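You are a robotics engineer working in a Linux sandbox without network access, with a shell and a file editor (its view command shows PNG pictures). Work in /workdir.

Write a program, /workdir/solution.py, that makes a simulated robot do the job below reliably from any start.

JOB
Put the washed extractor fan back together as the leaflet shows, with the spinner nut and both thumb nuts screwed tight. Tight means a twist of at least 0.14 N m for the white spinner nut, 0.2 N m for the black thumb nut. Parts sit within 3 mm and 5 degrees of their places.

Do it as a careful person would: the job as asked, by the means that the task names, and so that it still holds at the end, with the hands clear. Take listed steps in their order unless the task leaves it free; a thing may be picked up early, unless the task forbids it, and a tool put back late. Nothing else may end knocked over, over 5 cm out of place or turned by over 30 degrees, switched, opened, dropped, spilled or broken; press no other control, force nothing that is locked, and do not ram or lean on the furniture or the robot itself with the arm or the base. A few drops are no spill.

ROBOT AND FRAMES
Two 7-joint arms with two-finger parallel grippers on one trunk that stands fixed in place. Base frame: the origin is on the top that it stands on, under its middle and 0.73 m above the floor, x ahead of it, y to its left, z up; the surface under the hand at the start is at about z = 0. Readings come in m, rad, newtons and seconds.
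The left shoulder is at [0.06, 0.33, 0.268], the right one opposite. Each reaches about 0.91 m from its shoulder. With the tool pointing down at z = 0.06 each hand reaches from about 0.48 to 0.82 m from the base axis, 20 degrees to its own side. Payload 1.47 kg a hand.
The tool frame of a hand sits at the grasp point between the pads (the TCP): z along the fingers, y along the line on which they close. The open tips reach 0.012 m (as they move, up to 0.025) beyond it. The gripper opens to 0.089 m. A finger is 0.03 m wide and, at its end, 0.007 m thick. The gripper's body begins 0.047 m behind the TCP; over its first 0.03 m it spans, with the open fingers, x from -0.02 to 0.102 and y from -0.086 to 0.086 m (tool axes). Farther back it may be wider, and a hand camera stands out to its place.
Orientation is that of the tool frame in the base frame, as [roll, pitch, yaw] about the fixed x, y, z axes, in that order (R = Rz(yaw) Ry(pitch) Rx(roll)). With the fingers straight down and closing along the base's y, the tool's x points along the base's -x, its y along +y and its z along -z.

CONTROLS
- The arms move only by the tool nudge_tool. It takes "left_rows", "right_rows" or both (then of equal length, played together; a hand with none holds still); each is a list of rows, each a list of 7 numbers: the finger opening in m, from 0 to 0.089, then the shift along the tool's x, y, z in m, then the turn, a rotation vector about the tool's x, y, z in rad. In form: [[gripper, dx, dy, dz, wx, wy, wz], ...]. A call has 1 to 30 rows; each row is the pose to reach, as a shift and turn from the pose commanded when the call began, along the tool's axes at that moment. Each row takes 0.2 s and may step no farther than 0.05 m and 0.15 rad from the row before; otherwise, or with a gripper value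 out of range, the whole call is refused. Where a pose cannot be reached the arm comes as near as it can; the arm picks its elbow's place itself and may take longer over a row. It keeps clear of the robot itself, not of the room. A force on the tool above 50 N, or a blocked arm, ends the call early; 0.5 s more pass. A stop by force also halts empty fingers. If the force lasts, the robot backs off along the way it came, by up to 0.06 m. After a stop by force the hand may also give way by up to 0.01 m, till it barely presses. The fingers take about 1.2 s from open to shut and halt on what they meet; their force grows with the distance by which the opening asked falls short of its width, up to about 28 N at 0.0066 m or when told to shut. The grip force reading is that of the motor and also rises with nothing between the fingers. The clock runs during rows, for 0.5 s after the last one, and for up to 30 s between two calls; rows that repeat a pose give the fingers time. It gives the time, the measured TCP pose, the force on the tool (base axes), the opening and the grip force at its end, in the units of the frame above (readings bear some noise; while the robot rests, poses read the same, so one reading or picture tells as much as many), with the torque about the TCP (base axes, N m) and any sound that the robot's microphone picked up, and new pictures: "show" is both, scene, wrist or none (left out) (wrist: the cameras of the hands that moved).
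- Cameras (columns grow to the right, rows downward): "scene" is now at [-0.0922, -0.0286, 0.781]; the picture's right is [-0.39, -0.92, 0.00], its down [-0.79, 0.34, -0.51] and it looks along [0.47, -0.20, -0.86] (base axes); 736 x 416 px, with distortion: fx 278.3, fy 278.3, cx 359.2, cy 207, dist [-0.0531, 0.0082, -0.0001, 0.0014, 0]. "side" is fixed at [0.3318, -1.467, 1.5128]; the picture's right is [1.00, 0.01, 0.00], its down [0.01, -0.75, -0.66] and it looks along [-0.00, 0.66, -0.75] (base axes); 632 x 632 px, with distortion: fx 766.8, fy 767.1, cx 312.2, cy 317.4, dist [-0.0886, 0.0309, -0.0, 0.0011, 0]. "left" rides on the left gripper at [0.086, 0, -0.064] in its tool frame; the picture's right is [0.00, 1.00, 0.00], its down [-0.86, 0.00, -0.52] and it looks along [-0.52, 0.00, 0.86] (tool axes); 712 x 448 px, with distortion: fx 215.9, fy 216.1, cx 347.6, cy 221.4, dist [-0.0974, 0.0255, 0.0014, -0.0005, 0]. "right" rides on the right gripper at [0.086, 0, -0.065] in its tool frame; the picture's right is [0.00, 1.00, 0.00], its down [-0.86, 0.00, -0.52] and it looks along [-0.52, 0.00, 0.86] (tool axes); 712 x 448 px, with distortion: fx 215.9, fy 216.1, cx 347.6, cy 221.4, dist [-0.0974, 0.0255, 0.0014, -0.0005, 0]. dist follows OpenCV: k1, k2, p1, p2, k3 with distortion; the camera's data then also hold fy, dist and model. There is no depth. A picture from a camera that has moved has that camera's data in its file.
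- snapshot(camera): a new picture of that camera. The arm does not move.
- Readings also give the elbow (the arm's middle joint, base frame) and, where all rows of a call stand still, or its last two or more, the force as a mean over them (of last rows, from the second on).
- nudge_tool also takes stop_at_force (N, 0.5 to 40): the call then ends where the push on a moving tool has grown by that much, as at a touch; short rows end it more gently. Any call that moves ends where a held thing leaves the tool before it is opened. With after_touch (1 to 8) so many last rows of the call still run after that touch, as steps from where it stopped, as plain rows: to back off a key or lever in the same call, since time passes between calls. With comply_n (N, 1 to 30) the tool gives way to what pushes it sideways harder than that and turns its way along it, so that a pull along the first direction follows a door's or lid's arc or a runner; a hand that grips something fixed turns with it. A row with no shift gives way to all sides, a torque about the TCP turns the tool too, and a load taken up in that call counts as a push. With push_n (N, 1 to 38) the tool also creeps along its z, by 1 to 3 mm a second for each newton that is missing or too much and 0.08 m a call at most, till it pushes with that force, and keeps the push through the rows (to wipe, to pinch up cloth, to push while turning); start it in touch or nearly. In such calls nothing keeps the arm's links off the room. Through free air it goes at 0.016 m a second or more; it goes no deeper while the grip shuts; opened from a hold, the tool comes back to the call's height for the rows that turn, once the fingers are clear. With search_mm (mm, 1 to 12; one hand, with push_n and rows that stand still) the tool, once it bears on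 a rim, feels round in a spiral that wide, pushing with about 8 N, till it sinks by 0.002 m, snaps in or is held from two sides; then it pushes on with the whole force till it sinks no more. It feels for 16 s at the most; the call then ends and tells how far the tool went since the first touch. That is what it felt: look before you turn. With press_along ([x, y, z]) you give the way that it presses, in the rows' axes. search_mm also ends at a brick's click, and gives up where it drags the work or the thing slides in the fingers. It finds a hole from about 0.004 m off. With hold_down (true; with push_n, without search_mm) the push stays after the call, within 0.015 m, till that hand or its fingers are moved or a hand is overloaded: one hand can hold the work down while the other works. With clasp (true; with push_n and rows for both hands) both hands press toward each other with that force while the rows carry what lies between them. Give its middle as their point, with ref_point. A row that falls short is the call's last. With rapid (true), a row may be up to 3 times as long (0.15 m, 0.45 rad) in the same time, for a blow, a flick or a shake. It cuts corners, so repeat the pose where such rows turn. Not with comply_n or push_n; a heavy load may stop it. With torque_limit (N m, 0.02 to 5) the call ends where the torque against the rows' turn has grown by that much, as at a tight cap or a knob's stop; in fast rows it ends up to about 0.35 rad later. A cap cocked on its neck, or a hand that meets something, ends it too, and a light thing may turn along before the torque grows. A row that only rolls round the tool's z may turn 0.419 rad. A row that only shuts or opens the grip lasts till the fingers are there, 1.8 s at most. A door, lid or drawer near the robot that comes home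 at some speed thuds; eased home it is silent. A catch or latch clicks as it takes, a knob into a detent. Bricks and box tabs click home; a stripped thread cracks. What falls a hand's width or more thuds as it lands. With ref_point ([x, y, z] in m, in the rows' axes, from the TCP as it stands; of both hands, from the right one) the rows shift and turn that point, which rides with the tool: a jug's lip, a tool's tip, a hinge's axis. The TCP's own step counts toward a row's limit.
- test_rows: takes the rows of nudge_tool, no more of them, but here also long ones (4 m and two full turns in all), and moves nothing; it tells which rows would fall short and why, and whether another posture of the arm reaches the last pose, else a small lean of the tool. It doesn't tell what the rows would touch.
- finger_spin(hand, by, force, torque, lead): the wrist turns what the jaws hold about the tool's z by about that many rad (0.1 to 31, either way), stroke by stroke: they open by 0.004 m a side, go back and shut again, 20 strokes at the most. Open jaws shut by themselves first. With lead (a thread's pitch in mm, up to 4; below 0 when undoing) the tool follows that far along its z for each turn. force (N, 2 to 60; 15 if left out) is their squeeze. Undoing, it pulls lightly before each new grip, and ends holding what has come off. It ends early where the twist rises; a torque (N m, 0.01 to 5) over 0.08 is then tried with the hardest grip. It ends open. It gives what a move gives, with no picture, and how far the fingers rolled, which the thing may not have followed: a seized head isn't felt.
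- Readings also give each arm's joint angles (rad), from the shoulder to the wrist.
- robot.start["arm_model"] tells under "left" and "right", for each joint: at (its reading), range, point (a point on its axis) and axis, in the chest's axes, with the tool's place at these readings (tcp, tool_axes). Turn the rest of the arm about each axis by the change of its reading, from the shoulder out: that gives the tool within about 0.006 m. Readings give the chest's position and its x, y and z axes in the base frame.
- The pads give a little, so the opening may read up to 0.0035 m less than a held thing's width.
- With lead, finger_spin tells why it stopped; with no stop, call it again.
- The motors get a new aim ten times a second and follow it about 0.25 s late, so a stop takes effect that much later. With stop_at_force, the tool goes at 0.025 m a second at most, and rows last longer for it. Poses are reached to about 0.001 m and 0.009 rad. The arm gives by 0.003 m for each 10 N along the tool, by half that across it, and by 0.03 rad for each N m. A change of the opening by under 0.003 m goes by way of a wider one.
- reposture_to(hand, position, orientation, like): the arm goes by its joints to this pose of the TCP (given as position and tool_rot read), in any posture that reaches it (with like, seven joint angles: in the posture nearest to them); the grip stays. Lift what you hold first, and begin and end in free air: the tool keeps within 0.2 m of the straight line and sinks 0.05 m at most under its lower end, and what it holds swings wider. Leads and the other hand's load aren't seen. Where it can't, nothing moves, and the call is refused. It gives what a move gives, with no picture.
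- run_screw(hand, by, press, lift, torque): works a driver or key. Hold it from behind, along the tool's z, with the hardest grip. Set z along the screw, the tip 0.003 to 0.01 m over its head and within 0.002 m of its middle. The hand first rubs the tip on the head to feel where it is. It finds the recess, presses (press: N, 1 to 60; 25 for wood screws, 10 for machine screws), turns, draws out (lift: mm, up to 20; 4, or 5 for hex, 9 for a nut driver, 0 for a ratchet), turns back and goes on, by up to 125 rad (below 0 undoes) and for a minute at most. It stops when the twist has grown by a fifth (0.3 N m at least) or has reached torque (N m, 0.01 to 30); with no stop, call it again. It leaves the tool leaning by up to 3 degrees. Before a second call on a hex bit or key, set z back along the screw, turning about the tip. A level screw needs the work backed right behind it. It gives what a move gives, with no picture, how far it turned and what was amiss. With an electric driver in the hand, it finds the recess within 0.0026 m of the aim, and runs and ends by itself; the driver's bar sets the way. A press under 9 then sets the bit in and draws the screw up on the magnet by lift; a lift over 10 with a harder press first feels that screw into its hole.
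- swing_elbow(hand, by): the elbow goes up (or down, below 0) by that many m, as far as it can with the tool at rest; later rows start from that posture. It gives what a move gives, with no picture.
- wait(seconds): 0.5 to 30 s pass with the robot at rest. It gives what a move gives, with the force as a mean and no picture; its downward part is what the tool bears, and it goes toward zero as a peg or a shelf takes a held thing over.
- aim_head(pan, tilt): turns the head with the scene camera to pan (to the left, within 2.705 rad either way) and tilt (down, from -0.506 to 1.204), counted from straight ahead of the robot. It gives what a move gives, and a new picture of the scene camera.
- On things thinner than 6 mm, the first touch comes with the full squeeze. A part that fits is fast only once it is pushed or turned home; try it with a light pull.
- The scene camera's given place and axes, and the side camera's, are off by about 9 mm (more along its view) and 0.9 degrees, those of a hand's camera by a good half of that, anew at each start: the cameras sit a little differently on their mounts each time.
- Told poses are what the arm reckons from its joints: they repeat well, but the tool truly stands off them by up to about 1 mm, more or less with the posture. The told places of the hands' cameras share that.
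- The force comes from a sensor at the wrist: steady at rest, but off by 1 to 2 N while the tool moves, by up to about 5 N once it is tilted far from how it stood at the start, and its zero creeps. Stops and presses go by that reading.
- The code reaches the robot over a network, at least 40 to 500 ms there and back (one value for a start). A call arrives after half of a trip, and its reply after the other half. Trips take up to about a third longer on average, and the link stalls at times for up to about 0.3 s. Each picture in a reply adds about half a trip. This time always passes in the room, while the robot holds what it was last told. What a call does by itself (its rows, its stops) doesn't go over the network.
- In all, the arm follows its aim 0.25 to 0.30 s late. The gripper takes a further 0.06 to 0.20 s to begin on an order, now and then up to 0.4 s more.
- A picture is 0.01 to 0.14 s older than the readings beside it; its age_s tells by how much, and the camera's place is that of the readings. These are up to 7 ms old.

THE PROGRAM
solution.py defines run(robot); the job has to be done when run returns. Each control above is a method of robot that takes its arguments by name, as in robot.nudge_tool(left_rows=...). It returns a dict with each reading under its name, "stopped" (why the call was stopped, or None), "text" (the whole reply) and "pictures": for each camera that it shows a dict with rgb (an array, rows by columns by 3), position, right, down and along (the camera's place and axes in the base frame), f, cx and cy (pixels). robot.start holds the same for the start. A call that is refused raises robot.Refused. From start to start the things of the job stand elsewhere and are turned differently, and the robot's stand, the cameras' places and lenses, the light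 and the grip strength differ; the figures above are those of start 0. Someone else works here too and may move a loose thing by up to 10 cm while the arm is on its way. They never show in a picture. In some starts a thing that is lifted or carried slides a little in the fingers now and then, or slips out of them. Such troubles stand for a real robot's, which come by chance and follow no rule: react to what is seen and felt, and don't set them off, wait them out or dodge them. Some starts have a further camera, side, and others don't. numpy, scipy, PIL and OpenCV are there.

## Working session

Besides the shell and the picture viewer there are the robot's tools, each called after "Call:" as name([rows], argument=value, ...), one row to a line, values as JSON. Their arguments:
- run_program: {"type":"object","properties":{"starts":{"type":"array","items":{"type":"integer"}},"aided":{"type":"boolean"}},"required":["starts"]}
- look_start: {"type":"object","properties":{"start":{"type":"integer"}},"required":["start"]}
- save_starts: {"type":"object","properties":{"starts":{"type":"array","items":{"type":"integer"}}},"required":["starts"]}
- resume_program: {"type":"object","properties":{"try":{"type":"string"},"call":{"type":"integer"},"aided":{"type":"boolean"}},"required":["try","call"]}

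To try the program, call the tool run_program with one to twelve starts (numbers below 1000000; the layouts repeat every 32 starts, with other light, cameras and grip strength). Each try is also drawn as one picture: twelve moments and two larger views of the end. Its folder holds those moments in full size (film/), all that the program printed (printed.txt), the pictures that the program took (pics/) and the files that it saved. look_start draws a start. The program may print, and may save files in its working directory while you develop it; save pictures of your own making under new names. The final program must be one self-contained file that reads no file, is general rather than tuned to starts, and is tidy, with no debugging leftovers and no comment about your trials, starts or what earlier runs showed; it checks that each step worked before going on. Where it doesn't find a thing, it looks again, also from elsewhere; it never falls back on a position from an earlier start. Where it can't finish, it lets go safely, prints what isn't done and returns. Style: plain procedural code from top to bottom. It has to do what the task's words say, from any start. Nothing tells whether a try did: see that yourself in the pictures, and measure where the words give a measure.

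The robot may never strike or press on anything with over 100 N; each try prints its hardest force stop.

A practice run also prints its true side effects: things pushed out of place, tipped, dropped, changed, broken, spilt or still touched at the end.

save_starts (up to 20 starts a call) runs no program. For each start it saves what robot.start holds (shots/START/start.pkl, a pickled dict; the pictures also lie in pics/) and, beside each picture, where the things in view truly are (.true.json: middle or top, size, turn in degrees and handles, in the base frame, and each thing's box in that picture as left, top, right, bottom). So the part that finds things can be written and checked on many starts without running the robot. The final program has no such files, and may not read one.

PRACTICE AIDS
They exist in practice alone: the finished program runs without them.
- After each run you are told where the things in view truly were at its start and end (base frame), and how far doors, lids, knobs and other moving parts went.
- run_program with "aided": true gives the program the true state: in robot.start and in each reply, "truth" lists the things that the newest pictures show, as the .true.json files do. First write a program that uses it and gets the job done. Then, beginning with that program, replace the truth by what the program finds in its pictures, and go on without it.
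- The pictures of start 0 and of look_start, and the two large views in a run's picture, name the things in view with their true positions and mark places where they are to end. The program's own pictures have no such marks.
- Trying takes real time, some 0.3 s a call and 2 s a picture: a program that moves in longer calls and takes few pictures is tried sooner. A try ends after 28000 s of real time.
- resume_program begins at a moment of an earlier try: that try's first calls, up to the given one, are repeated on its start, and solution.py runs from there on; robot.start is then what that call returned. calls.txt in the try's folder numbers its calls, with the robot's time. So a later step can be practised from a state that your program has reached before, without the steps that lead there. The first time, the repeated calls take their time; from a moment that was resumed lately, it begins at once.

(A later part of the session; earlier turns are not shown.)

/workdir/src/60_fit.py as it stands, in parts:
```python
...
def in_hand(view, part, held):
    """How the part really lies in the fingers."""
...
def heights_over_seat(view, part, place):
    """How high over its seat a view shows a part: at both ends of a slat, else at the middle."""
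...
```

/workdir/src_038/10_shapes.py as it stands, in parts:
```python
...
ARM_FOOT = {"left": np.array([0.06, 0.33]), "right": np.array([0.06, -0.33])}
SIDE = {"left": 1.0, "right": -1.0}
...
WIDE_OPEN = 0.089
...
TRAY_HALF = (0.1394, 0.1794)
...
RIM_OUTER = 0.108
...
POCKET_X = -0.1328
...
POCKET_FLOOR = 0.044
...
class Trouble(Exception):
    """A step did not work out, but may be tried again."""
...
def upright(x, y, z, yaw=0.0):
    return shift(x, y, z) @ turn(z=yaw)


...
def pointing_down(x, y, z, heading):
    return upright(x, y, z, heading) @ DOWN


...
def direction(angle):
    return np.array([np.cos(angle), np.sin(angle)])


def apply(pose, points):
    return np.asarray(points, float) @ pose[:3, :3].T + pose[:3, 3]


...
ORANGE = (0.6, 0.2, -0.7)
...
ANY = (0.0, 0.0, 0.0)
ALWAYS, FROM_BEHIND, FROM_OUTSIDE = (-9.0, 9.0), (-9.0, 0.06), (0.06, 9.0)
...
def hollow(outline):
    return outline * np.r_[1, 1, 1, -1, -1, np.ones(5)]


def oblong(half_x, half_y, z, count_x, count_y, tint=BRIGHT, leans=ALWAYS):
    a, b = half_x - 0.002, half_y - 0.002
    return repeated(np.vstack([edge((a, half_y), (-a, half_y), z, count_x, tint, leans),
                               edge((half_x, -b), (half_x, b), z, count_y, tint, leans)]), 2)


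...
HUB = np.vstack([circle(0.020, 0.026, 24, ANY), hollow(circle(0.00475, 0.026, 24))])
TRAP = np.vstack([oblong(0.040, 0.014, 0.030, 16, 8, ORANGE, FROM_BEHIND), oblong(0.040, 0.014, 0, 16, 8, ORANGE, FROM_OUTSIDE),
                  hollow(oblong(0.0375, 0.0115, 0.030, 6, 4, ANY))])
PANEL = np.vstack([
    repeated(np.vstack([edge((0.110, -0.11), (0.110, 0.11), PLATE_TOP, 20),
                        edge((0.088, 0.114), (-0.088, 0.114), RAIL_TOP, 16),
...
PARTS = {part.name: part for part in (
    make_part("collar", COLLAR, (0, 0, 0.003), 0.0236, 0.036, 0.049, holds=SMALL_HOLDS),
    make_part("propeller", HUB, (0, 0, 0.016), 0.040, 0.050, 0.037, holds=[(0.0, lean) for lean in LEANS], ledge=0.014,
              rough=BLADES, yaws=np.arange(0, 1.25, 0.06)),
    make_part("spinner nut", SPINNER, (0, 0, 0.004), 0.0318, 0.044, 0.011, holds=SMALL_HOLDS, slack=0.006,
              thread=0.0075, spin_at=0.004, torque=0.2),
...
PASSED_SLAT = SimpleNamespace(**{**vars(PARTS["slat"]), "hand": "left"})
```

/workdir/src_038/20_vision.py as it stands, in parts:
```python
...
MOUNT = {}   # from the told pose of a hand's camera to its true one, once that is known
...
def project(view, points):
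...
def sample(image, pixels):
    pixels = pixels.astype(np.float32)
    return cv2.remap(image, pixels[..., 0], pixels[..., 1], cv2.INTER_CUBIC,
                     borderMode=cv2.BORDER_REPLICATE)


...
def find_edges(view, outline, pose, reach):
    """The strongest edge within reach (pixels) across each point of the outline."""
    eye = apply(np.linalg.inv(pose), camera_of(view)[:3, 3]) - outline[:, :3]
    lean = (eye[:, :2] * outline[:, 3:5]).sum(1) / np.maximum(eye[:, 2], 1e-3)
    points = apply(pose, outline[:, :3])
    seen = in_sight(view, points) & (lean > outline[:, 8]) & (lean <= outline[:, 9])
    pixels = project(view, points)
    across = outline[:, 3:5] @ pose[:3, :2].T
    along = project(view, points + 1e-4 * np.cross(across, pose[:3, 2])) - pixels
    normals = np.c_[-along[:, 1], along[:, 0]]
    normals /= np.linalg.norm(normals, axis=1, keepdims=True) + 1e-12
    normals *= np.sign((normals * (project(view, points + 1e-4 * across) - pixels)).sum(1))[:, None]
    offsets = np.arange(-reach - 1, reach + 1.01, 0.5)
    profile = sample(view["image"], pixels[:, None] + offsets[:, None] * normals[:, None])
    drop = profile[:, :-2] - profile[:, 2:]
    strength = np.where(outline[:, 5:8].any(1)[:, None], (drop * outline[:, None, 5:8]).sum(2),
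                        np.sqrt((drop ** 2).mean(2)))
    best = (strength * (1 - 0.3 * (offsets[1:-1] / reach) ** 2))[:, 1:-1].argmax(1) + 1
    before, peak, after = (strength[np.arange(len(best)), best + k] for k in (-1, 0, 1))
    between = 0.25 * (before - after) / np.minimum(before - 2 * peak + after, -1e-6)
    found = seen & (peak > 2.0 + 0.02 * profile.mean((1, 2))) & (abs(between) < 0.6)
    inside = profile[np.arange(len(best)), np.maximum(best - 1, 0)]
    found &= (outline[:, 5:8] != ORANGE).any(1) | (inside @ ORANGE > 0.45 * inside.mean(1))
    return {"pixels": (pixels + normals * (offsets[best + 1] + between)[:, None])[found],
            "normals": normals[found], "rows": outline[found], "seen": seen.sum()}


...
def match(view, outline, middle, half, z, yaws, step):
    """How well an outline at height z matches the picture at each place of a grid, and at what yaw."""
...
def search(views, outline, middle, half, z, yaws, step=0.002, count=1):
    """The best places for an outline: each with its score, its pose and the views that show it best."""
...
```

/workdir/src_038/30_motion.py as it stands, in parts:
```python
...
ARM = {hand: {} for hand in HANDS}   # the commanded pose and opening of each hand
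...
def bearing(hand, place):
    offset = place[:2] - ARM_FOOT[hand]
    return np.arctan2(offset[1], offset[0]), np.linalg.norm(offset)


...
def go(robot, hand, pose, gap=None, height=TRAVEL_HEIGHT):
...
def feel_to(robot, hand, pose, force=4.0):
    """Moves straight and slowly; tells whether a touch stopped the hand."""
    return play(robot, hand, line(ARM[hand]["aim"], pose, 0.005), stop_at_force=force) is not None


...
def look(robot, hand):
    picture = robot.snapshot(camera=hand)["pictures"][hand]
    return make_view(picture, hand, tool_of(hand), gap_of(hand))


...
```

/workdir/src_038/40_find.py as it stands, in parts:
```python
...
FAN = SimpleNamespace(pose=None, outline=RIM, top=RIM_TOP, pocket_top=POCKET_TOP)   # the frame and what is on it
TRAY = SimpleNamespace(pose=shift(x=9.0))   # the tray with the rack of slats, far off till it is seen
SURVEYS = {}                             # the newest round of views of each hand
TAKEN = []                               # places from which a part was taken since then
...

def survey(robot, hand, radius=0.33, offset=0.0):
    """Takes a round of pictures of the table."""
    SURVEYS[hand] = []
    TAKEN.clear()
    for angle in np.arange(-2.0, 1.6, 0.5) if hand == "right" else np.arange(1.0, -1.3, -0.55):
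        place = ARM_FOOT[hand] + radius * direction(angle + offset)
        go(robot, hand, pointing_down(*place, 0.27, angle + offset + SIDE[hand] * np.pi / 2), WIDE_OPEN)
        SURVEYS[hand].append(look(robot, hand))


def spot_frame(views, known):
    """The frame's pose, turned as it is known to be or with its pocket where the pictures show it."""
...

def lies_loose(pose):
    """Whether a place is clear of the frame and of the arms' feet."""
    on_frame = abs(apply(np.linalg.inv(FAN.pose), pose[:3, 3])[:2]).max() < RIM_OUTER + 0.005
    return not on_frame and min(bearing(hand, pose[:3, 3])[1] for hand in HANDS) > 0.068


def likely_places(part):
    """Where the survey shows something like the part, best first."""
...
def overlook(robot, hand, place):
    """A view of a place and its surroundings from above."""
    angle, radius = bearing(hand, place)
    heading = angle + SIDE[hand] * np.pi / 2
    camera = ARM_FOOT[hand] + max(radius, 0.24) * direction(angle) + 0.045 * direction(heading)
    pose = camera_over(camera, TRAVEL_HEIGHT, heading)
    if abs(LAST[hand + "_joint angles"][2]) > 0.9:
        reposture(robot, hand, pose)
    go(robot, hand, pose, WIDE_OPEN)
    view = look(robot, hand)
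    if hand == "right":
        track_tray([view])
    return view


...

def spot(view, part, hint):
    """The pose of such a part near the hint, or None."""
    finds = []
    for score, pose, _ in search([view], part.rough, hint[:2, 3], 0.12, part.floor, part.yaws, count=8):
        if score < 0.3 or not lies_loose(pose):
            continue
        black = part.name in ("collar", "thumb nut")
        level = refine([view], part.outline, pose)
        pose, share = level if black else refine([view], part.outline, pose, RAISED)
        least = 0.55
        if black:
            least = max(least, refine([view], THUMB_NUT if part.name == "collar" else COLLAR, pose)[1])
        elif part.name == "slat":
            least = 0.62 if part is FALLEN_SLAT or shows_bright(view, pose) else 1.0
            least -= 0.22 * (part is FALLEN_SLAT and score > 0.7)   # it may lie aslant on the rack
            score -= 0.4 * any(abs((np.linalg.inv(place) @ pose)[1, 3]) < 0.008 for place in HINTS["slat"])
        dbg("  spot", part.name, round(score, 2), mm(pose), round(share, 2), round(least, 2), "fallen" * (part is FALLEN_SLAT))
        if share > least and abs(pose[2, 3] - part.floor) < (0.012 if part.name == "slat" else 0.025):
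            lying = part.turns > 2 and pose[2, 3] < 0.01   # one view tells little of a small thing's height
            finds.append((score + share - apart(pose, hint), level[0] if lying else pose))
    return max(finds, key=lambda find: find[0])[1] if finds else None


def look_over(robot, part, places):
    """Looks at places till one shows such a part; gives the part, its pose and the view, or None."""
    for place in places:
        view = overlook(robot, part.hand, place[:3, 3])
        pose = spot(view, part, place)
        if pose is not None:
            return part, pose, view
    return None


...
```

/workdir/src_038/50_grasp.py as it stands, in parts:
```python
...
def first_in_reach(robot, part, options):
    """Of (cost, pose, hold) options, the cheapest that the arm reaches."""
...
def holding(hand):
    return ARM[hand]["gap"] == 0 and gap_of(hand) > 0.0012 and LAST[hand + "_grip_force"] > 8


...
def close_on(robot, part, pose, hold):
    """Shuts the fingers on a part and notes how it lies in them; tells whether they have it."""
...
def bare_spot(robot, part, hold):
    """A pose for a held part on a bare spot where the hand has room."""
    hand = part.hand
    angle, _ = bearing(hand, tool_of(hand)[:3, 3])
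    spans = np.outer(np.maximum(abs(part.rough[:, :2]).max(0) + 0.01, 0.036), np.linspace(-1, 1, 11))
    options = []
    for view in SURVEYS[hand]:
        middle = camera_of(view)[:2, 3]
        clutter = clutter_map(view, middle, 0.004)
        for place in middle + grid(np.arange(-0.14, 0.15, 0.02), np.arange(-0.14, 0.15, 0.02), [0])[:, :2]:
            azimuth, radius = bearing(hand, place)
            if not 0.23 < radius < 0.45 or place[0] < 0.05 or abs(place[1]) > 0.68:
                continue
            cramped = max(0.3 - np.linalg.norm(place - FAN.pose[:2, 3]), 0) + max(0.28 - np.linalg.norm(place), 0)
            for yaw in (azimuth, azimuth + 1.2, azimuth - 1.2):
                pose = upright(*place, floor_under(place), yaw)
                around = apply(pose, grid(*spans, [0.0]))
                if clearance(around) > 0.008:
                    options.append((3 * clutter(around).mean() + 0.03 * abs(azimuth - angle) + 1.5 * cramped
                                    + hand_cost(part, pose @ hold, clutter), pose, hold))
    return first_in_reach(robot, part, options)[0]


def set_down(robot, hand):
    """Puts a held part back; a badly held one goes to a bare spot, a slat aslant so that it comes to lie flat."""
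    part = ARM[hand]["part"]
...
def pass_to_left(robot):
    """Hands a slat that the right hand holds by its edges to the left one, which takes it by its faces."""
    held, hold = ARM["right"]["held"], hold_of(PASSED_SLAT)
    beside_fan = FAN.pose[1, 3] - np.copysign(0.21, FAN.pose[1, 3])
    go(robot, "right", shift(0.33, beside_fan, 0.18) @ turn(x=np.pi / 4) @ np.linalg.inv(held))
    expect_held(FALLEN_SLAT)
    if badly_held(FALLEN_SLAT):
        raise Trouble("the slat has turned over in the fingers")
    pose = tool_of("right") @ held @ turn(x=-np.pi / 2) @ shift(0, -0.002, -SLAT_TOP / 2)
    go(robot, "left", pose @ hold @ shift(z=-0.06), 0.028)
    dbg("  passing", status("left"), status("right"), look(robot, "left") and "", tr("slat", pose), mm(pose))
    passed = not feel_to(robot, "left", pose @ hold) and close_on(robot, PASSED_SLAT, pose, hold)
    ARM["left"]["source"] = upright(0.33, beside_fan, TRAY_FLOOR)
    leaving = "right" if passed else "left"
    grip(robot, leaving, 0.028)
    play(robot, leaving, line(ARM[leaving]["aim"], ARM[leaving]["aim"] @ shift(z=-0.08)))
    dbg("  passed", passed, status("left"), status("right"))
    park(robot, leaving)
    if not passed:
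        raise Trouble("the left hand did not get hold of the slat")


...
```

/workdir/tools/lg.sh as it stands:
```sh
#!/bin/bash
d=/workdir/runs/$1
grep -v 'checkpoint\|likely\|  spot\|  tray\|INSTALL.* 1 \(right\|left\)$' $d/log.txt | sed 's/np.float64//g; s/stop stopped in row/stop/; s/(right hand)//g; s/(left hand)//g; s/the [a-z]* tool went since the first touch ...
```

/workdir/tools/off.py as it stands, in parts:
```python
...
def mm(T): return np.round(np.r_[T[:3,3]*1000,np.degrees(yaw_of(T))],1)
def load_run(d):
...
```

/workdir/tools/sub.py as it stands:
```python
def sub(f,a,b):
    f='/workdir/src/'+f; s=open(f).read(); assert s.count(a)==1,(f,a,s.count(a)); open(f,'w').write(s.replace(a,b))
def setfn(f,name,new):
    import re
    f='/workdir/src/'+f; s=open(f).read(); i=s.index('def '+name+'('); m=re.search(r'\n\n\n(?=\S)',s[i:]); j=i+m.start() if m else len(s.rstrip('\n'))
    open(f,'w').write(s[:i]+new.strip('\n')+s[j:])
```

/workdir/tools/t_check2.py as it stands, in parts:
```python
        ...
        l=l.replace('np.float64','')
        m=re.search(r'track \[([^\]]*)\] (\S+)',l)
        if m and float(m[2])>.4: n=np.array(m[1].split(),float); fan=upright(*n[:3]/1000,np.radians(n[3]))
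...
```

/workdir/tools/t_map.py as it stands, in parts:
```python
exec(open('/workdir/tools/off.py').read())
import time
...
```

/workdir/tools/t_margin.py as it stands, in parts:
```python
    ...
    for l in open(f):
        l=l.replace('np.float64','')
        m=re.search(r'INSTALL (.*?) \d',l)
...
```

```bash
cd /workdir && tools/lg.sh 038_start113 230 | grep -B7 -A7 "caught its" | grep -v "  back\| grip \|stroke" | head -44; echo; tools/lg.sh 038_start61 260 | head -14; for r in 113 116; do tools/lg.sh 038_start$r 200 | grep -B5 -A6 "TROUBLE the slat does" | grep -v "track\|INSTALL\|load" | head -40; done
```

```text
[1085 c623 v101] load 0.3
[1088 c624 v101] INSTALL thumb nut 0 right
[1092 c626 v102] in hand [-3.3 0.1 -0. -0. -0. -0.] 0.52 nominal [329.2 -98.7 131.7 45.3] truth [([328,-296],[102,117],97.0,0)] gap 0.0248
[1092 c626 v102] track [328.8 -197.2 0. -0.3] 0.68 448 truth [([307,-198],[0,114],0.0,0)]
[1095 c628 v102] lowered 7.7 [330.6 -98.9 141.9 45.7] F[0.1 -0.2 0.4] gap 24.8 stop 5 force
[1099 c629 v102] turned [329.2 -99.4 110.7 -69.] [329.7 -100.1 141.9 -69.] F[-0.1 -0.4 0.7] gap 24.8
[1100 c630 v102] pulled [328.6 -99.6 113.7 -68.9] [329.1 -100.3 144.9 -68.9] F[-0.1 -0.3 -0.4] gap 24.8
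[1100 c630 v102] TROUBLE the thumb nut has not caught its thread [329.1 -100.3 144.9 -68.9] F[-0.1 -0.3 -0.4] gap 24.8
[1104 c632 v103] in hand [-2.6 -0. 0. -0. -0. 0.] 0.56 nominal [328.5 -99.2 131. 45.7] truth [([328,-296],[102,117],97.0,0)] gap 0.0248
[1104 c632 v103] track [328.7 -197.3 0. -0.3] 0.68 448 truth [([307,-198],[0,114],0.0,0)]
[1107 c634 v103] lowered 7.5 [330.3 -98.5 141.7 45.7] F[-0.1 -0.2 0.4] gap 24.8 stop 5 force
[1111 c635 v103] turned [329.2 -99.2 110.6 -69.1] [329.9 -100.6 141.8 -69.1] F[-0.3 0.1 3.2] gap 24.8
[1112 c636 v103] pulled [328.7 -99. 113.5 -69.1] [329.5 -100.3 144.7 -69.1] F[0.3 0.1 -0.2] gap 24.8
[1112 c636 v103] TROUBLE the thumb nut has not caught its thread [329.5 -100.3 144.7 -69.1] F[0.3 0.1 -0.2] gap 24.8
[1112 c636 v103] INSTALL thumb nut 2 right
[1118 c638 v103] set down [369. -465. 0.5 -89.9] [369.3 -466.5 31.7 -89.9] F[0. -0.1 0.5] gap 24.8 stop 7 force
[1123 c641 v103] INSTALL thumb nut 2 None
[1127 c645 v104] choice 0.17 [369. -466.9 2. -89.6] [0. 0. -31.5 0. 0. 0.] 0 of 983
[1130 c647 v105] hover [368.7 -467.2 3.6 -89.6] 0.67 truth [([328,-296],[102,117],97.0,0)]
[1135 c650 v105] shut [368.7 -468. 35.3 -89.7] F[0.1 -0.1 0.1] gap 24.8
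[1136 c651 v105] load 0.4
--
[1301 c738 v107] track [328.6 -196.2 0. -0.1] 0.65 458 truth [([307,-197],[0,114],0.0,0)]
[1301 c738 v107] check [0.3] [((0.3),(0.56)),((0.3),(0.56)),((12.6),(0.08))] truth [([328,-295],[102,117],98.0,0)]
the spinner nut is no longer where it was; trying again
the slat does not go into its place; trying again
the slat does not go into its place; trying again
the slat slipped out of the fingers; trying again
the slat does not go into its place; trying again
the thumb nut has not caught its thread; trying again
the thumb nut has not caught its thread; trying again
The fan is put together and its three nuts are tight.

[0 c0 v-1] INSTALL collar 0 None
[44 c29 v12] frame right [328.3 -201.4 0. 0.] [2.9 3.5 -11. 0.5 0.1 -0.4]
[59 c34 v13] choice 0.22 [364.2 -372. 2. -73.6] [7.5 0. -27.5 0. 0. 0.] 0 of 384
[63 c36 v14] hover [364.1 -372.3 3.7 -73.6] 0.83 truth [([365,-371],[4,16],14.0,0)]
[66 c38 v14] fault did not get down beside [366.4 -379.5 42.8 -73.7] F[0.2 0.4 0.9] gap 35.3 stop 7 force
[69 c40 v14] TROUBLE the fingers did not get down beside the collar [365.4 -380.3 175.1 -73.7] F[0.1 0.5 0.] gap 35.3
[69 c40 v14] INSTALL collar 1 None
[73 c44 v15] choice 0.96 [364. -372.2 2. -120.] [4. 0. -27.5 0. 0. 0.] 0 of 392
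[77 c46 v16] hover [363.8 -372.5 4.1 -120.] 0.75 truth [([365,-371],[4,16],14.0,0)]
[82 c49 v16] shut [361.7 -376.2 32.1 -120.] F[0.1 0. 0.8] gap 24.0
[83 c50 v16] load 0.3
[90 c53 v17] in hand [-2.1 1.2 -0. 0. -0. 0.] 0.79 nominal [327.9 -200.6 93.9 -0.1] truth [([326,-200],[94,106],134.0,0)] gap 0.024
[90 c53 v17] track [328.4 -201.6 0. 0.1] 0.83 192 truth [([307,-200],[0,114],0.0,0)]
[93 c55 v17] lowered 48.4 [333.4 -200.4 104.5 -0.1] F[0.4 0.2 0.1] gap 24.0 stop 4 force
[575 c328 v59] in hand [0. -0.6 0. 0. 0. 0.2] 0 step 0.128 nominal [350.6 -199.3 116.7 -90.3] truth [([350,-200],[114,134],0.0,0)]
[578 c330 v59] lowered 10.0 [352.5 -199.4 126.6 -90.8] F[-0.6 -0.7 0.8] gap 4.0 stop 4 force
[580 c331 v59] pushed 9.6 [352.3 -199.4 126.2 -90.8] F[-0.9 -0.6 1.7] gap 4.0
[580 c331 v59] TROUBLE the slat does not go into its place [352.3 -199.4 126.2 -90.8] F[-0.9 -0.6 1.7] gap 4.0
[584 c333 v59] gauged -2.3 [429.3 -200.7 118.9 -90.8] F[0.1 0.1 0.1] gap 4.0 stop 7 force
[585 c335 v60] in hand [0.2 0.1 0. 0. -0. 0.1] 0 step 0.123 nominal [350.2 -199.8 115.9 -90.6] truth [([351,-201],[116,135],-1.0,0)]
[588 c337 v60] lowered 6.4 [351.7 -198.9 125.3 -90.7] F[-0.6 0.2 -0.6] gap 4.0 stop 4 force
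[590 c338 v60] pushed -0.1 [351.4 -199.7 118.8 -90.7] F[-2.3 0. 5.1] gap 4.0
--
[624 c358 v65] in hand [1. -0.6 -0. 0. -0. 0.3] 0 step 0.12 nominal [329. -199.2 113.7 -90.7] truth [([329,-201],[114,134],-1.0,0)]
[626 c360 v65] lowered 7.8 [329.6 -197.6 124.3 -90.7] F[0. -0.1 -0.4] gap 4.0 stop 4 force
[628 c361 v65] pushed 6.9 [330. -197.3 123.4 -90.6] F[-1.7 -0.2 2.5] gap 4.0
[628 c361 v65] TROUBLE the slat does not go into its place [330. -197.3 123.4 -90.6] F[-1.7 -0.2 2.5] gap 4.0
[632 c363 v65] gauged 0.3 [429.7 -199.8 116.2 -91.] F[0. -0.1 0.3] gap 4.0 stop 7 force
[634 c365 v66] in hand [-0.2 -0.1 0. 0. 0. 0.2] 0 step 0.117 nominal [328.1 -199.1 116.2 -90.7] truth [([329,-200],[116,135],-1.0,0)]
[638 c368 v66] lowered 7.4 [329.7 -197.6 123.6 -91.] F[0.2 -0.2 -0.3] gap 4.0 stop 4 force
[640 c369 v66] pushed 4.2 [329.5 -197.5 120.4 -90.8] F[-1.2 0.1 -0.1] gap 4.0
[642 c370 v66] pushed 0.2 [329.8 -197.4 116.4 -90.7] F[-4. 0.5 5.4] gap 4.0
--
[694 c404 v74] in hand [0.5 -0.9 0. -0. 0. 0.5] 0 step 0.126 nominal [307.1 -199.2 115.8 -90.5] truth [([307,-201],[116,135],0.0,0)]
[696 c406 v74] lowered 7.5 [307.8 -198. 123.5 -90.9] F[-0.7 -0.3 0.2] gap 4.0 stop 4 force
[698 c407 v74] pushed 7.4 [307.9 -197.6 123.4 -90.9] F[-2.1 -1.1 2.4] gap 4.0
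[698 c407 v74] TROUBLE the slat does not go into its place [307.9 -197.6 123.4 -90.9] F[-2.1 -1.1 2.4] gap 4.0
[702 c409 v74] gauged -0.2 [429.8 -200.3 116.2 -91.4] F[-0.2 -0.3 0.8] gap 4.0 stop 7 force
[704 c411 v75] in hand [-0.2 -0.3 -0. 0. -0. -0.1] 0 step 0.12 nominal [306.4 -198.3 115.7 -90.5] truth [([307,-199],[116,136],-1.0,0)]
[707 c413 v75] lowered 6.7 [307.8 -198.2 122.9 -91.] F[-0.1 -0.3 0.] gap 4.0 stop 4 force
[464 c263 v47] in hand [3.5 -0.2 0. 0. 0. -0.3] 0 step 0.144 nominal [396.8 -1. 115.3 -90.3] truth [([397,0],[115,135],0.0,0)]
[468 c267 v47] lowered 7.6 [395.4 -1.1 126.3 -89.5] F[0.2 -0.5 1.1] gap 4.0 stop 4 force
[470 c268 v47] pushed 6.7 [395. -0.7 125.4 -89.2] F[-0.2 -0.3 3.2] gap 4.0
[470 c268 v47] TROUBLE the slat does not go into its place [395. -0.7 125.4 -89.2] F[-0.2 -0.3 3.2] gap 4.0
[474 c270 v47] gauged 0.5 [427.7 -2.1 118.2 -89.4] F[0. -0.4 1.] gap 4.0 stop 7 force
[476 c272 v48] in hand [0.2 -0.7 0. 0. -0. 0.2] 0 step 0.155 nominal [394.3 -1.4 116.6 -89.8] truth [([394,3],[115,135],1.0,0)]
[478 c274 v48] lowered 7.8 [395.8 -2. 126. -89.5] F[-0.1 -0.1 0.7] gap 4.0 stop 4 force
[480 c275 v48] pushed 7.7 [395.9 -2. 125.9 -89.5] F[-0.8 -0.5 3.4] gap 4.0
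[487 c276 v48] searched -0.2 [394.8 -3.7 118. -89.4] F[0.3 -0.1 0.9] gap 4.0 stop 3 : it sank and bears again,or i
--
[524 c300 v53] in hand [3.7 0.1 -0. -0. 0. -0.8] 0 step 0.154 nominal [373.8 -1.7 115.7 -89.9] truth [([374,-2],[116,135],0.0,1)]
[528 c304 v53] lowered 7.1 [372.3 -1.8 126. -89.] F[0.1 -0.2 0.6] gap 4.0 stop 4 force
[530 c305 v53] pushed 5.9 [373. -1.4 124.8 -89.2] F[-1. -0.8 3.6] gap 4.0
[530 c305 v53] TROUBLE the slat does not go into its place [373. -1.4 124.8 -89.2] F[-1. -0.8 3.6] gap 4.0
[534 c307 v53] gauged 0.5 [428.1 -0.8 118.4 -88.9] F[0.4 -0.2 0.2] gap 4.0 stop 7 force
[536 c309 v54] in hand [0.5 -0.1 0. -0. -0. 0.1] 0 step 0.137 nominal [372.7 -2.9 116. -89.4] truth [([373,1],[115,136],2.0,1)]
[539 c312 v54] lowered 7.9 [372.3 -1.7 126.3 -89.1] F[0.4 -0.2 0.5] gap 4.0 stop 4 force
[541 c313 v54] pushed 6.9 [372.8 -1.2 125.3 -89.2] F[-0.8 -0.8 3.3] gap 4.0
[548 c314 v54] searched 0.4 [373.6 -4.5 118.8 -89.9] F[0.1 -0.1 1.8] gap 4.0 stop 3 : it sank and bears again,or i
--
[624 c361 v64] in hand [2.2 0.1 0. -0. 0. -0.5] 0 step 0.151 nominal [329. -1.4 115. -90.1] truth [([329,0],[115,134],0.0,0)]
[626 c363 v64] lowered 7.8 [329.2 -1.8 127.3 -89.4] F[0.2 0.3 0.7] gap 4.0 stop 4 force
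[628 c364 v64] pushed 7.5 [329.7 -1.4 127. -89.5] F[-0.9 -0.4 4.] gap 4.0
[628 c364 v64] TROUBLE the slat does not go into its place [329.7 -1.4 127. -89.5] F[-0.9 -0.4 4.] gap 4.0
[632 c366 v64] gauged 0.8 [428.7 -2.2 118.7 -89.5] F[0.3 0.2 0.6] gap 4.0 stop 7 force
[634 c368 v65] in hand [-0.2 -0. 0. -0. 0. -0.4] 0 step 0.145 nominal [327.5 -2.7 115.8 -89.6] truth [([328,1],[115,135],1.0,0)]
[637 c371 v65] lowered 7.4 [329. -2.7 126.1 -89.3] F[0.1 0.3 0.1] gap 4.0 stop 4 force
[639 c372 v65] pushed 1.5 [329.1 -2.9 120.2 -89.3] F[0. 0.4 0.3] gap 4.0
```

```bash
cd /workdir && python3 - <<'EOF'
import glob,re
for want in ('thumb nut','spinner nut','collar','propeller','oil trap','panel','clamp bar'):
  print('==',want); out=[]
  for f in sorted(glob.glob('/workdir/runs/03[58]*/log.txt')):
    name=None; cur=[]
    for l in open(f):
        m=re.search(r'INSTALL (.*?) \d',l)
        if m:
            name=m[1]
            if cur: out.append(' '.join(cur)); cur=[]
        if name!=want: continue
        m=re.search(r'(lowered|pushed|searched|gauged) (\S+)',l)
        if m: cur.append(m[1][0]+m[2])
        m=re.search(r'turned \[([^\]]*)\]',l)
        if m: cur.append('t%.1f'%(float(m[1].split()[2])-(103 if 'thumb' in want else 66)))
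        if 'TROUBLE' in l and cur: cur.append('FAIL')
    if cur: out.append(' '.join(cur))
  print(' | '.join(out))
EOF
grep -h "hover" runs/038_start{113,154,151,78}/log.txt | grep " 0.[0-3][0-9]* truth" | sed 's/np.float64//g' | cut -c1-150
```

```text
== thumb nut
l11.1 p11.1 s5.4 t5.1 | l11.0 p9.0 p5.5 t5.1 | l10.8 p10.7 s5.4 t4.8 | l9.9 p5.4 t5.1 | l5.4 t4.9 | l9.4 p9.4 s4.0 t3.3 | l5.3 t5.0 | l5.5 t4.9 | l10.2 p9.9 s5.3 t4.9 | l11.1 p11.1 s5.4 t4.8 | l5.4 t5.0 | l11.1 p11.0 s5.4 t5.2 | l5.4 t4.6 | l5.3 t4.9 | l5.6 t5.3 | l11.1 p11.1 s5.4 t5.0 | l10.9 p10.8 s5.2 t4.5 | l5.3 t5.0 | l10.8 p10.6 s5.7 t5.3 | l11.2 p11.1 s5.9 t5.3 | l10.7 p10.6 s5.5 t5.1 | l5.6 t5.1 | l10.3 p10.0 s4.9 t4.5 | l11.1 p11.0 s5.4 t5.0 | l11.2 p11.1 s5.5 t5.3 | l7.7 t7.7 FAIL | l7.5 t7.6 FAIL | l9.1 p9.1 s3.5 t3.5 | l5.2 t4.8 | l5.3 t5.0 | l11.3 p11.2 s5.8 t5.3 | l5.2 t5.1 | l5.5 t5.1 | l5.5 t4.9 | l10.8 p10.8 s5.5 t4.7 | l11.3 p11.2 s5.5 t5.0 | l5.5 t5.1 | l5.3 t4.6 | l10.2 p6.5 t5.2 | l5.7 t5.3 | l10.5 p10.2 s5.1 t4.7 | l10.1 p6.2 t4.9 | l10.3 p9.8 s4.8 t4.7 | l10.4 p7.6 t5.2 | l10.9 p10.8 s5.4 t5.2 | l10.6 p10.5 s5.1 t5.0 | l5.2 t4.8 | l5.4 t5.1
== spinner nut
l7.9 t7.6 | l10.5 p10.1 s7.9 t7.4 | l8.3 t7.9 | l8.1 t7.6 | l8.1 t7.7 | l10.6 p7.5 t7.4 | l8.1 t7.6 | l6.7 t4.8 | l7.9 t7.5 | l7.7 t7.3 | l8.2 t7.6 | l7.7 t7.3 | l9.3 t7.3 | l10.4 p10.0 s7.4 t7.5 | l10.5 p10.4 s7.4 t7.1 | l8.1 t7.5 | l7.8 t7.6 | l7.7 t7.3 | l8.5 t7.4 | l7.7 t7.2 | l7.8 t7.3 | l10.8 p8.0 t7.6
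== collar
l-0.3 | l0.1 | l48.1 p38.0 l38.0 p38.0 s0.1 | l0.4 | l-0.2 | l48.9 p40.6 l37.8 p31.5 l-0.1 | l38.0 p37.9 s-0.1 | l47.8 p36.9 l0.3 | l-0.2 | l-0.2 | l-0.1 | l-0.0 | l0.1 | l29.2 p23.4 l15.3 p10.5 l0.1 | l48.3 p41.1 l37.8 p37.7 s-0.8 | l47.7 p38.1 l37.9 p32.6 l-0.4 | l37.8 p28.2 l-0.1 | l37.8 p37.8 s0.4 | l48.4 p39.0 l12.8 p7.7 p3.7 p0.2 | l37.3 p29.8 l-0.2 | l-0.5
== propeller
l36.4 p27.1 l-0.2 | l0.2 | l26.0 p16.2 l-2.2 | l-0.4 | l25.6 p19.7 l0.1 | l25.6 p23.1 l-0.5 | l0.0 | l36.1 p27.4 l25.6 p16.1 l0.2 | l0.2 | l-2.1 | l25.6 p25.6 s-0.1 | l26.0 p15.8 l0.1 | l-0.1 | l0.2 | l25.3 p16.1 l-0.6 | l-2.4 | l0.0 | l26.0 p26.0 s-0.0 | l0.1 | l25.6 p16.8 l-0.1 | l25.0 p15.5 l-0.2 | l25.6 p17.8 l-0.4 | l0.3 | l25.5 p14.9 l-0.1
== oil trap
l12.6 p12.5 s0.3 | l13.3 p13.2 s0.9 | l1.2 | l13.6 p12.0 l4.8 p0.4 | l13.0 p11.5 s0.4 | l21.2 p21.0 s7.6 p7.1 s4.4 p4.4 FAIL | l9.2 p8.9 s3.5 p3.5 | l11.9 p4.2 p0.3 | l13.6 p13.0 s0.8 | l13.0 p12.7 s0.6 | l13.0 p13.0 s0.2 | l12.9 p11.0 l1.2 | l10.9 p10.8 s0.2 | l12.5 p12.4 s-0.4 | l13.1 p12.4 s0.4 | l1.5 | l12.9 p12.8 s0.6 | l12.3 p12.1 s-0.4 | l12.6 p12.6 s0.5 | l12.2 p11.9 s1.4 | l12.5 p12.3 s-0.3 | l1.3 | l1.8 | l13.6 p13.3 s0.8
== panel
l0.2 | l-0.1 | l-0.2 | l0.4 | l1.0 | l-0.3 | l0.5 | l1.1 | l-0.4 | l0.9 | l1.6 | l0.7 | l0.6 | l0.4 | l1.5 | l1.1 | l0.3 | l1.1 | l1.1 | l-0.0 | l0.8 | l0.9 | l0.3 | l-0.2
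== clamp bar
l14.2 p4.8 p-1.3 | l-1.9 | l-1.0 | l-0.6 | l-0.5 | l15.3 p14.5 s-1.6 | l-0.5 | l6.6 p3.5 p2.6 | l6.3 p5.1 s1.0 | l13.7 p13.3 s-0.1 | l14.4 p5.9 p-1.0 | l-0.9 | l-1.0 | l15.1 p11.6 l-1.1 | l14.6 p14.6 s-2.2 | l14.0 p9.4 l-0.4 | l-0.4 | l-0.4 | l0.2 | l14.7 p14.7 s-2.1 | l14.8 p14.7 s-2.1 | l15.0 p9.6 l-0.3 | l-0.7 | l-0.5 | l-0.3 | l15.0 p15.0 s-3.4 | l-0.6 | l15.1 p15.1 s-1.6 | l-1.0 | l-0.5 | l15.0 p15.0 s-1.9 | l13.9 p14.0 s-3.6 | l14.6 p11.8 l-0.8 | l14.5 p14.4 s-2.3 | l14.4 p14.3 s-3.0 | l14.2 p5.1 p-1.9 | l0.9 | l14.5 p14.5 s-2.3 | l14.4 p10.8 l-0.6 | l14.7 p14.4 s-1.5 | l0.6 | l0.2 | l-0.9 | l15.0 p14.7 s-2.3 | l15.3 p11.5 l-0.2 | l15.1 p15.1 s-2.1 | l14.8 p14.8 s-1.8 | l-0.7 | l-0.4 | l12.6 p12.6 s12.4 p12.4 s-4.8
[164 c107 v24]   hover [ 517.8 -532.3    3.6  -75. ] 0.0 truth [([569, -558], [0, 20], 265.0, 0)]
[182 c126 v24]   hover [   3.2 -497.7    6.5 -150. ] 0.12 truth [([60, -462], [0, 20], 60.0, 0)]
[153 c82 v24]   hover [ 140.1 -135.     1.7   60. ] 0.0 truth [([176, -77], [0, 20], 228.0, 0)]
[1084 c588 v105]   hover [ 151.5 -494.1    7.3   -0. ] 0.11 truth [([137, -439], [0, 15], 27.0, 0)]
```

```bash
cd /workdir && cat > /tmp/e5.py <<'EOF'
exec(open('/workdir/tools/sub.py').read())
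sub('10_shapes.py','''TRAP = np.vstack([oblong(0.040, 0.014, 0.030, 16, 8, ORANGE, FROM_BEHIND), oblong(0.040, 0.014, 0, 16, 8, ORANGE, FROM_OUTSIDE),
                  hollow(oblong(0.0375, 0.0115, 0.030, 6, 4, ANY))])
''','''TRAP = np.vstack([oblong(0.040, 0.014, 0.030, 16, 8, ORANGE, FROM_BEHIND),
                  oblong(0.040, 0.014, 0.030, 16, 8, ANY, FROM_OUTSIDE),
                  hollow(oblong(0.0375, 0.0115, 0.030, 6, 4, ANY))])
''')
sub('20_vision.py','''    inside = profile[np.arange(len(best)), np.maximum(best - 1, 0)]
    found &= (outline[:, 5:8] != ORANGE).any(1) | (inside @ ORANGE > 0.45 * inside.mean(1))
''','')
sub('40_find.py','''def spot(view''','''def shows_orange(view, pose):
    """Whether the rim of an oil trap is, where no glare whitens it, more orange than a tray's."""
    rim = project(view, apply(pose, oblong(0.0388, 0.0128, 0.030, 16, 6)[:, :3]))
    colours = sample(view["image"], rim[None])[0]
    return np.percentile(colours @ ORANGE / np.maximum(colours.mean(1), 1), 90) > 0.52


def spot(view''')
sub('40_find.py','''        elif part.name == "slat":
''','''        elif part.name == "oil trap" and not shows_orange(view, pose):
            continue
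        elif part.name == "slat":
''')
setfn('40_find.py','survey','''
def survey(robot, hand, radius=0.33, offset=0.0):
    """Takes a round of pictures of the table."""
    views = []
    for angle in np.arange(-2.0, 1.6, 0.5) if hand == "right" else np.arange(1.0, -1.3, -0.55):
        place = ARM_FOOT[hand] + radius * direction(angle + offset)
        go(robot, hand, pointing_down(*place, 0.27, angle + offset + SIDE[hand] * np.pi / 2), WIDE_OPEN)
        views.append(look(robot, hand))
    SURVEYS[hand] = views
    TAKEN.clear()
''')
setfn('40_find.py','lies_loose','''
def lies_loose(pose):
    """Whether a place is clear of the frame, and of the arms' feet with the plugs behind them."""
    on_frame = abs(apply(np.linalg.inv(FAN.pose), pose[:3, 3])[:2]).max() < RIM_OUTER + 0.005
    offsets = [pose[:2, 3] - foot for foot in ARM_FOOT.values()]
    return not on_frame and min(np.hypot(max(x, 0), y) for x, y in offsets) > 0.068
''')
sub('40_find.py','''    angle, radius = bearing(hand, place)
    heading = angle + SIDE[hand] * np.pi / 2
''','''    angle, radius = bearing(hand, place)
    angle = SIDE[hand] * np.clip(SIDE[hand] * angle, -1.45, 2.3)   # keeps off the head's pole
    heading = angle + SIDE[hand] * np.pi / 2
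''')
sub('40_find.py','''        view = overlook(robot, part.hand, place[:3, 3])
        pose = spot''','''        try:
            view = overlook(robot, part.hand, place[:3, 3])
        except Trouble as trouble:
            print(f"{trouble}; looking elsewhere")
            continue
        pose = spot''')
sub('50_grasp.py','''            if not 0.23 < radius < 0.45 or place[0] < 0.05 or abs(place[1]) > 0.68:
                continue
''','''            beyond_tray = (apply(np.linalg.inv(TRAY.pose), [*place, 0])[:2] * [1, -1] - TRAY_HALF > [0.07, -0.02]).any()
            if not 0.23 < radius < 0.45 or place[0] < 0.05 or beyond_tray:
                continue
''')
sub('50_grasp.py','''    """A pose for a held part on a bare spot where the hand has room."""''','''    """A pose for a held part on a bare spot of the tray, or of the table beside it, where the hand has room."""''')
sub('50_grasp.py','''    return first_in_reach(robot, part, options)[0]
''','''    try:
        return first_in_reach(robot, part, options)[0]
    except Trouble:
        return ARM[hand]["source"]
''')
sub('50_grasp.py','''    passed = not feel_to(robot, "left", pose @ hold) and close_on(robot, PASSED_SLAT, pose, hold)
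''','''    if not feel_to(robot, "left", pose @ hold):
        close_on(robot, PASSED_SLAT, pose, hold)
    passed = holding("left") and gap_of("left") < 0.013   # a slat that is held askew comes straight once it is let go
''')
sub('50_grasp.py','''    if not passed:
        raise Trouble("the left hand did not get hold of the slat")
''','''    if not holding("left"):
        raise Trouble("the left hand did not get hold of the slat")
''')
EOF
cat > /tmp/t_trap4.py <<'EOF'
exec(open('/workdir/tools/off.py').read())
import re
def tr(*a): return ''
def gap_of(h): return 0
def dbg(*a): global last; last=a
part=PARTS['oil trap']
for f in sorted(glob.glob('runs/03[58]*/log.txt')):
    run=f.split('/')[1]; V=load_run(run); fan=None
    for l in open(f):
        l=l.replace('np.float64','')
        m=re.search(r'track \[([^\]]*)\] (\S+)',l)
        if m and float(m[2])>.4: n=np.array(m[1].split(),float); fan=upright(*n[:3]/1000,np.radians(n[3]))
        m=re.match(r'\[\d+ c\d+ v(\d+)\]\s+in hand (\[.*?\]) (\S+) nominal \[([^\]]*)\] truth (.*) gap',l)
        if m and V[int(m[1])]['tag']=='oil trap':
            v=V[int(m[1])]; MOUNT['right']=v['mount']; n=np.array(m[4].split(),float); P=upright(*n[:3]/1000,np.radians(n[3]))
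            h=in_hand(v,part,np.linalg.inv(v['tool'])@P); print(run,'old',' '.join(m[2].split()),m[3],'new',' '.join(str(last[1]).split()),last[2],mm(v['tool']@h),m[5],end=' ')
        m=re.search(r'v(\d+)\]\s+check (.*) truth (.*)',l)
        if m and V[int(m[1])]['tag']=='oil trap':
            v=V[int(m[1])]; heights_over_seat(v,part,fan@upright(POCKET_X,0,POCKET_FLOOR,np.pi/2)); print('check',last[1],max(s for h,s in last[2]),flush=True)
EOF
python3 /tmp/e5.py && python3 /tmp/t_trap4.py
```

```text
035_start101 old [-2. 0.8 0.8 -0. -0.4 0.2] 0.52 new [-0.3 0.4 -0.6 0. 0.7 -0.1] 0.59 [ 197.2 -180.6   81.7   90.1] [([197, -181], [81, 111], 180.0, 0)] check [0.] 0.96
035_start102 old [-0.9 0.1 0.4 -0. -0.7 0.2] 0.59 new [ 5.7 0.6 -6.1 0. 0.5 -0.2] 0.59 [ 197.3 -172.4   85.9   90. ] [([197, -179], [81, 111], 0.0, 0)] check [-0.7] 0.9
035_start113 old [ 1. -0.5 -0.3 -0. -0.6 -0.1] 0.59 new [ 0.9 -0.4 -0.2 0. -0.2 -0.6] 0.59 [ 195.5 -178.4   81.5   90.8] [([196, -179], [81, 112], 0.0, 0)] check [0.] 0.98
035_start115 old [-2.7 2.2 1.1 -0. -0.9 0.2] 0.52 new [-0.5 -0.5 0.2 -0. 1.7 0.3] 0.48 [196.  120.7  81.7  89.3] [([196, 120], [81, 112], 0.0, 0)] check [1.] 0.81
035_start116 old [-3. -0.8 0.6 -0. -0.1 -0.2] 0.66 new [-3.6 -0.9 0.6 -0. -0.8 -0.2] 0.66 [195.1  16.3  81.   90. ] [([196, 19], [81, 111], 180.0, 0)] check [0.6] 0.88
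035_start122 old [ 3.7 0.3 -5.3 -0. -3.4 0.1] 0.59 new [ 0.2 0.4 0.7 -0. -0.4 0.3] 0.55 [ 197.2 -179.9   81.2   89.6] [([197, -179], [82, 112], 180.0, 0)] 035_start122 old [-0.5 -0.1 -0. 0. -6.7 -0.1] 0.55 new [ 2.3 0. -0.7 -0. 0.1 0. ] 0.55 [ 197.1 -179.2   79.5   90.2] [([197, -185], [74, 105], 180.0, 1)] check [-0.8] 0.88
035_start61 old [-3. -0.2 1.2 0. -0.1 0.2] 0.69 new [-2.4 -0.5 0.5 0. -0. 0.5] 0.66 [ 194.8 -183.5   81.1   89.2] [([195, -181], [81, 111], 180.0, 0)] check [-0.] 0.85
035_start71 old [-2. 3.8 0.7 -0. -0.1 0.1] 0.52 new [-0. 1.2 -0.4 -0. 2. -0.2] 0.48 [ 248.1 -178.7   80.4   90. ] [([247, -181], [81, 111], 0.0, 0)] check [-0.4] 1.0
035_start72 old [-2.6 0.6 1.6 -0. 0.2 0.3] 0.52 new [-0. 0.6 1.1 0.1 3.9 -1.5] 0.48 [249.1  73.   79.4  91.1] [([248, 71], [81, 111], 180.0, 0)] check [0.6] 0.96
035_start76 old [ 1.2 2.2 0.8 -0. -0.1 0. ] 0.52 new [ 7.1 -0.1 -5.9 0. 1.5 -0.8] 0.59 [ 196.  -170.    85.6   90.9] [([196, -178], [82, 112], 0.0, 0)] check [-1.4] 0.92
035_start78 old [-1.9 1.8 0.4 0. -0.4 0.1] 0.48 new [-1.6 1.8 0.3 -0. 0.9 -0.2] 0.45 [ 196.6 -181.2   81.6   90.2] [([196, -182], [81, 112], 180.0, 0)] check [-0.5] 0.98
035_start82 old [-1.8 0.9 2.8 -0. -0.6 0.3] 0.48 new [-0.7 0.2 1.1 0. 2.3 -0.1] 0.48 [ 196.2 -181.8   79.1   89.9] [([196, -181], [77, 111], 0.0, 2)] check [0.3] 1.0
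038_start113 old [ 0.6 0.1 0.8 -0. 0.1 0.1] 0.52 new [ 2.2 -0.1 0.3 -0.1 2.2 -1. ] 0.59 [ 196.1 -176.2   79.6   90.9] [([196, -178], [81, 111], 0.0, 0)] check [-0.3] 0.89
038_start115 old [-2.6 0.3 0.7 -0. -1.2 0.8] 0.55 new [-1.2 0.1 -0.1 -0. 0.3 0.3] 0.52 [196.5 118.6  81.8  89.8] [([197, 118], [81, 111], 0.0, 0)] check [0.1] 0.87
038_start116 old [-2. -0.6 -0.4 -0. -1. 0.2] 0.72 new [-1.5 -0.3 0.1 -0. 0.6 -0.3] 0.79 [195.3  17.9  80.7  89.8] [([196, 19], [80, 111], 180.0, 0)] check [-0.1] 0.92
038_start129 old [-2.2 0.6 0.7 -0. -0.4 0.2] 0.52 new [-1.3 0.7 0.7 0. 1.5 -0.6] 0.62 [248.1  68.3  79.7  90.7] [([247, 69], [80, 111], 180.0, 0)] check [0.2] 0.9
038_start134 old [ 1. 0.5 2.2 0. 3.8 -0. ] 0.62 new [ 2. 0.6 1.9 0. 4.4 -0.1] 0.62 [ 197.  -175.2   78.6   90. ] [([196, -177], [77, 112], 0.0, 4)] check [-0.3] 0.89
038_start135 old [-2.9 -1.5 2.1 0. 0.9 0.3] 0.59 new [ 0.4 -2.3 -0.7 0. 2. 0.2] 0.55 [ 244.9 -179.4   81.5   89.4] [([247, -181], [82, 112], 0.0, 0)] check [0.5] 0.94
038_start151 old [-2.4 -1.1 0.5 -0. -3.5 0.3] 0.48 new [-2.5 -1.1 0.4 0. -0.2 -0. ] 0.48 [246.9  67.2  80.1  89.7] [([247, 69], [80, 110], 180.0, 0)] check [-0.9] 0.96
038_start154 old [-3.1 -0.3 1.4 -0. 0.1 0.3] 0.59 new [-2.7 -0.4 1. -0. -0.5 0.4] 0.48 [ 195.8 -183.6   81.4   89.6] [([196, -182], [81, 112], 180.0, 0)] check [-1.3] 0.98
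038_start159 old [ 1.3 -0.3 -0.8 0. -0.5 0.6] 0.55 new [ 1.1 0. -0.3 -0. 0. 0.1] 0.48 [196.   22.5  80.2  89.8] [([196, 22], [80, 110], 0.0, 0)] check [0.5] 1.0
038_start61 old [-2.3 -0.5 -0.1 -0. -1. -0.2] 0.69 new [ 0.8 -0.6 -0.5 -0.1 4.9 -2.4] 0.72 [ 195.4 -179.1   80.4   92.2] [([195, -183], [82, 112], 180.0, 0)] check [-0.1] 0.86
038_start78 old [-2.7 2. 1.3 0. -0.1 0.3] 0.52 new [ 1.1 0.2 -3.7 0. -1. -0.2] 0.48 [ 196.3 -178.8   85.1   89.9] [([196, -181], [81, 111], 180.0, 0)] check [-0.3] 0.84
```

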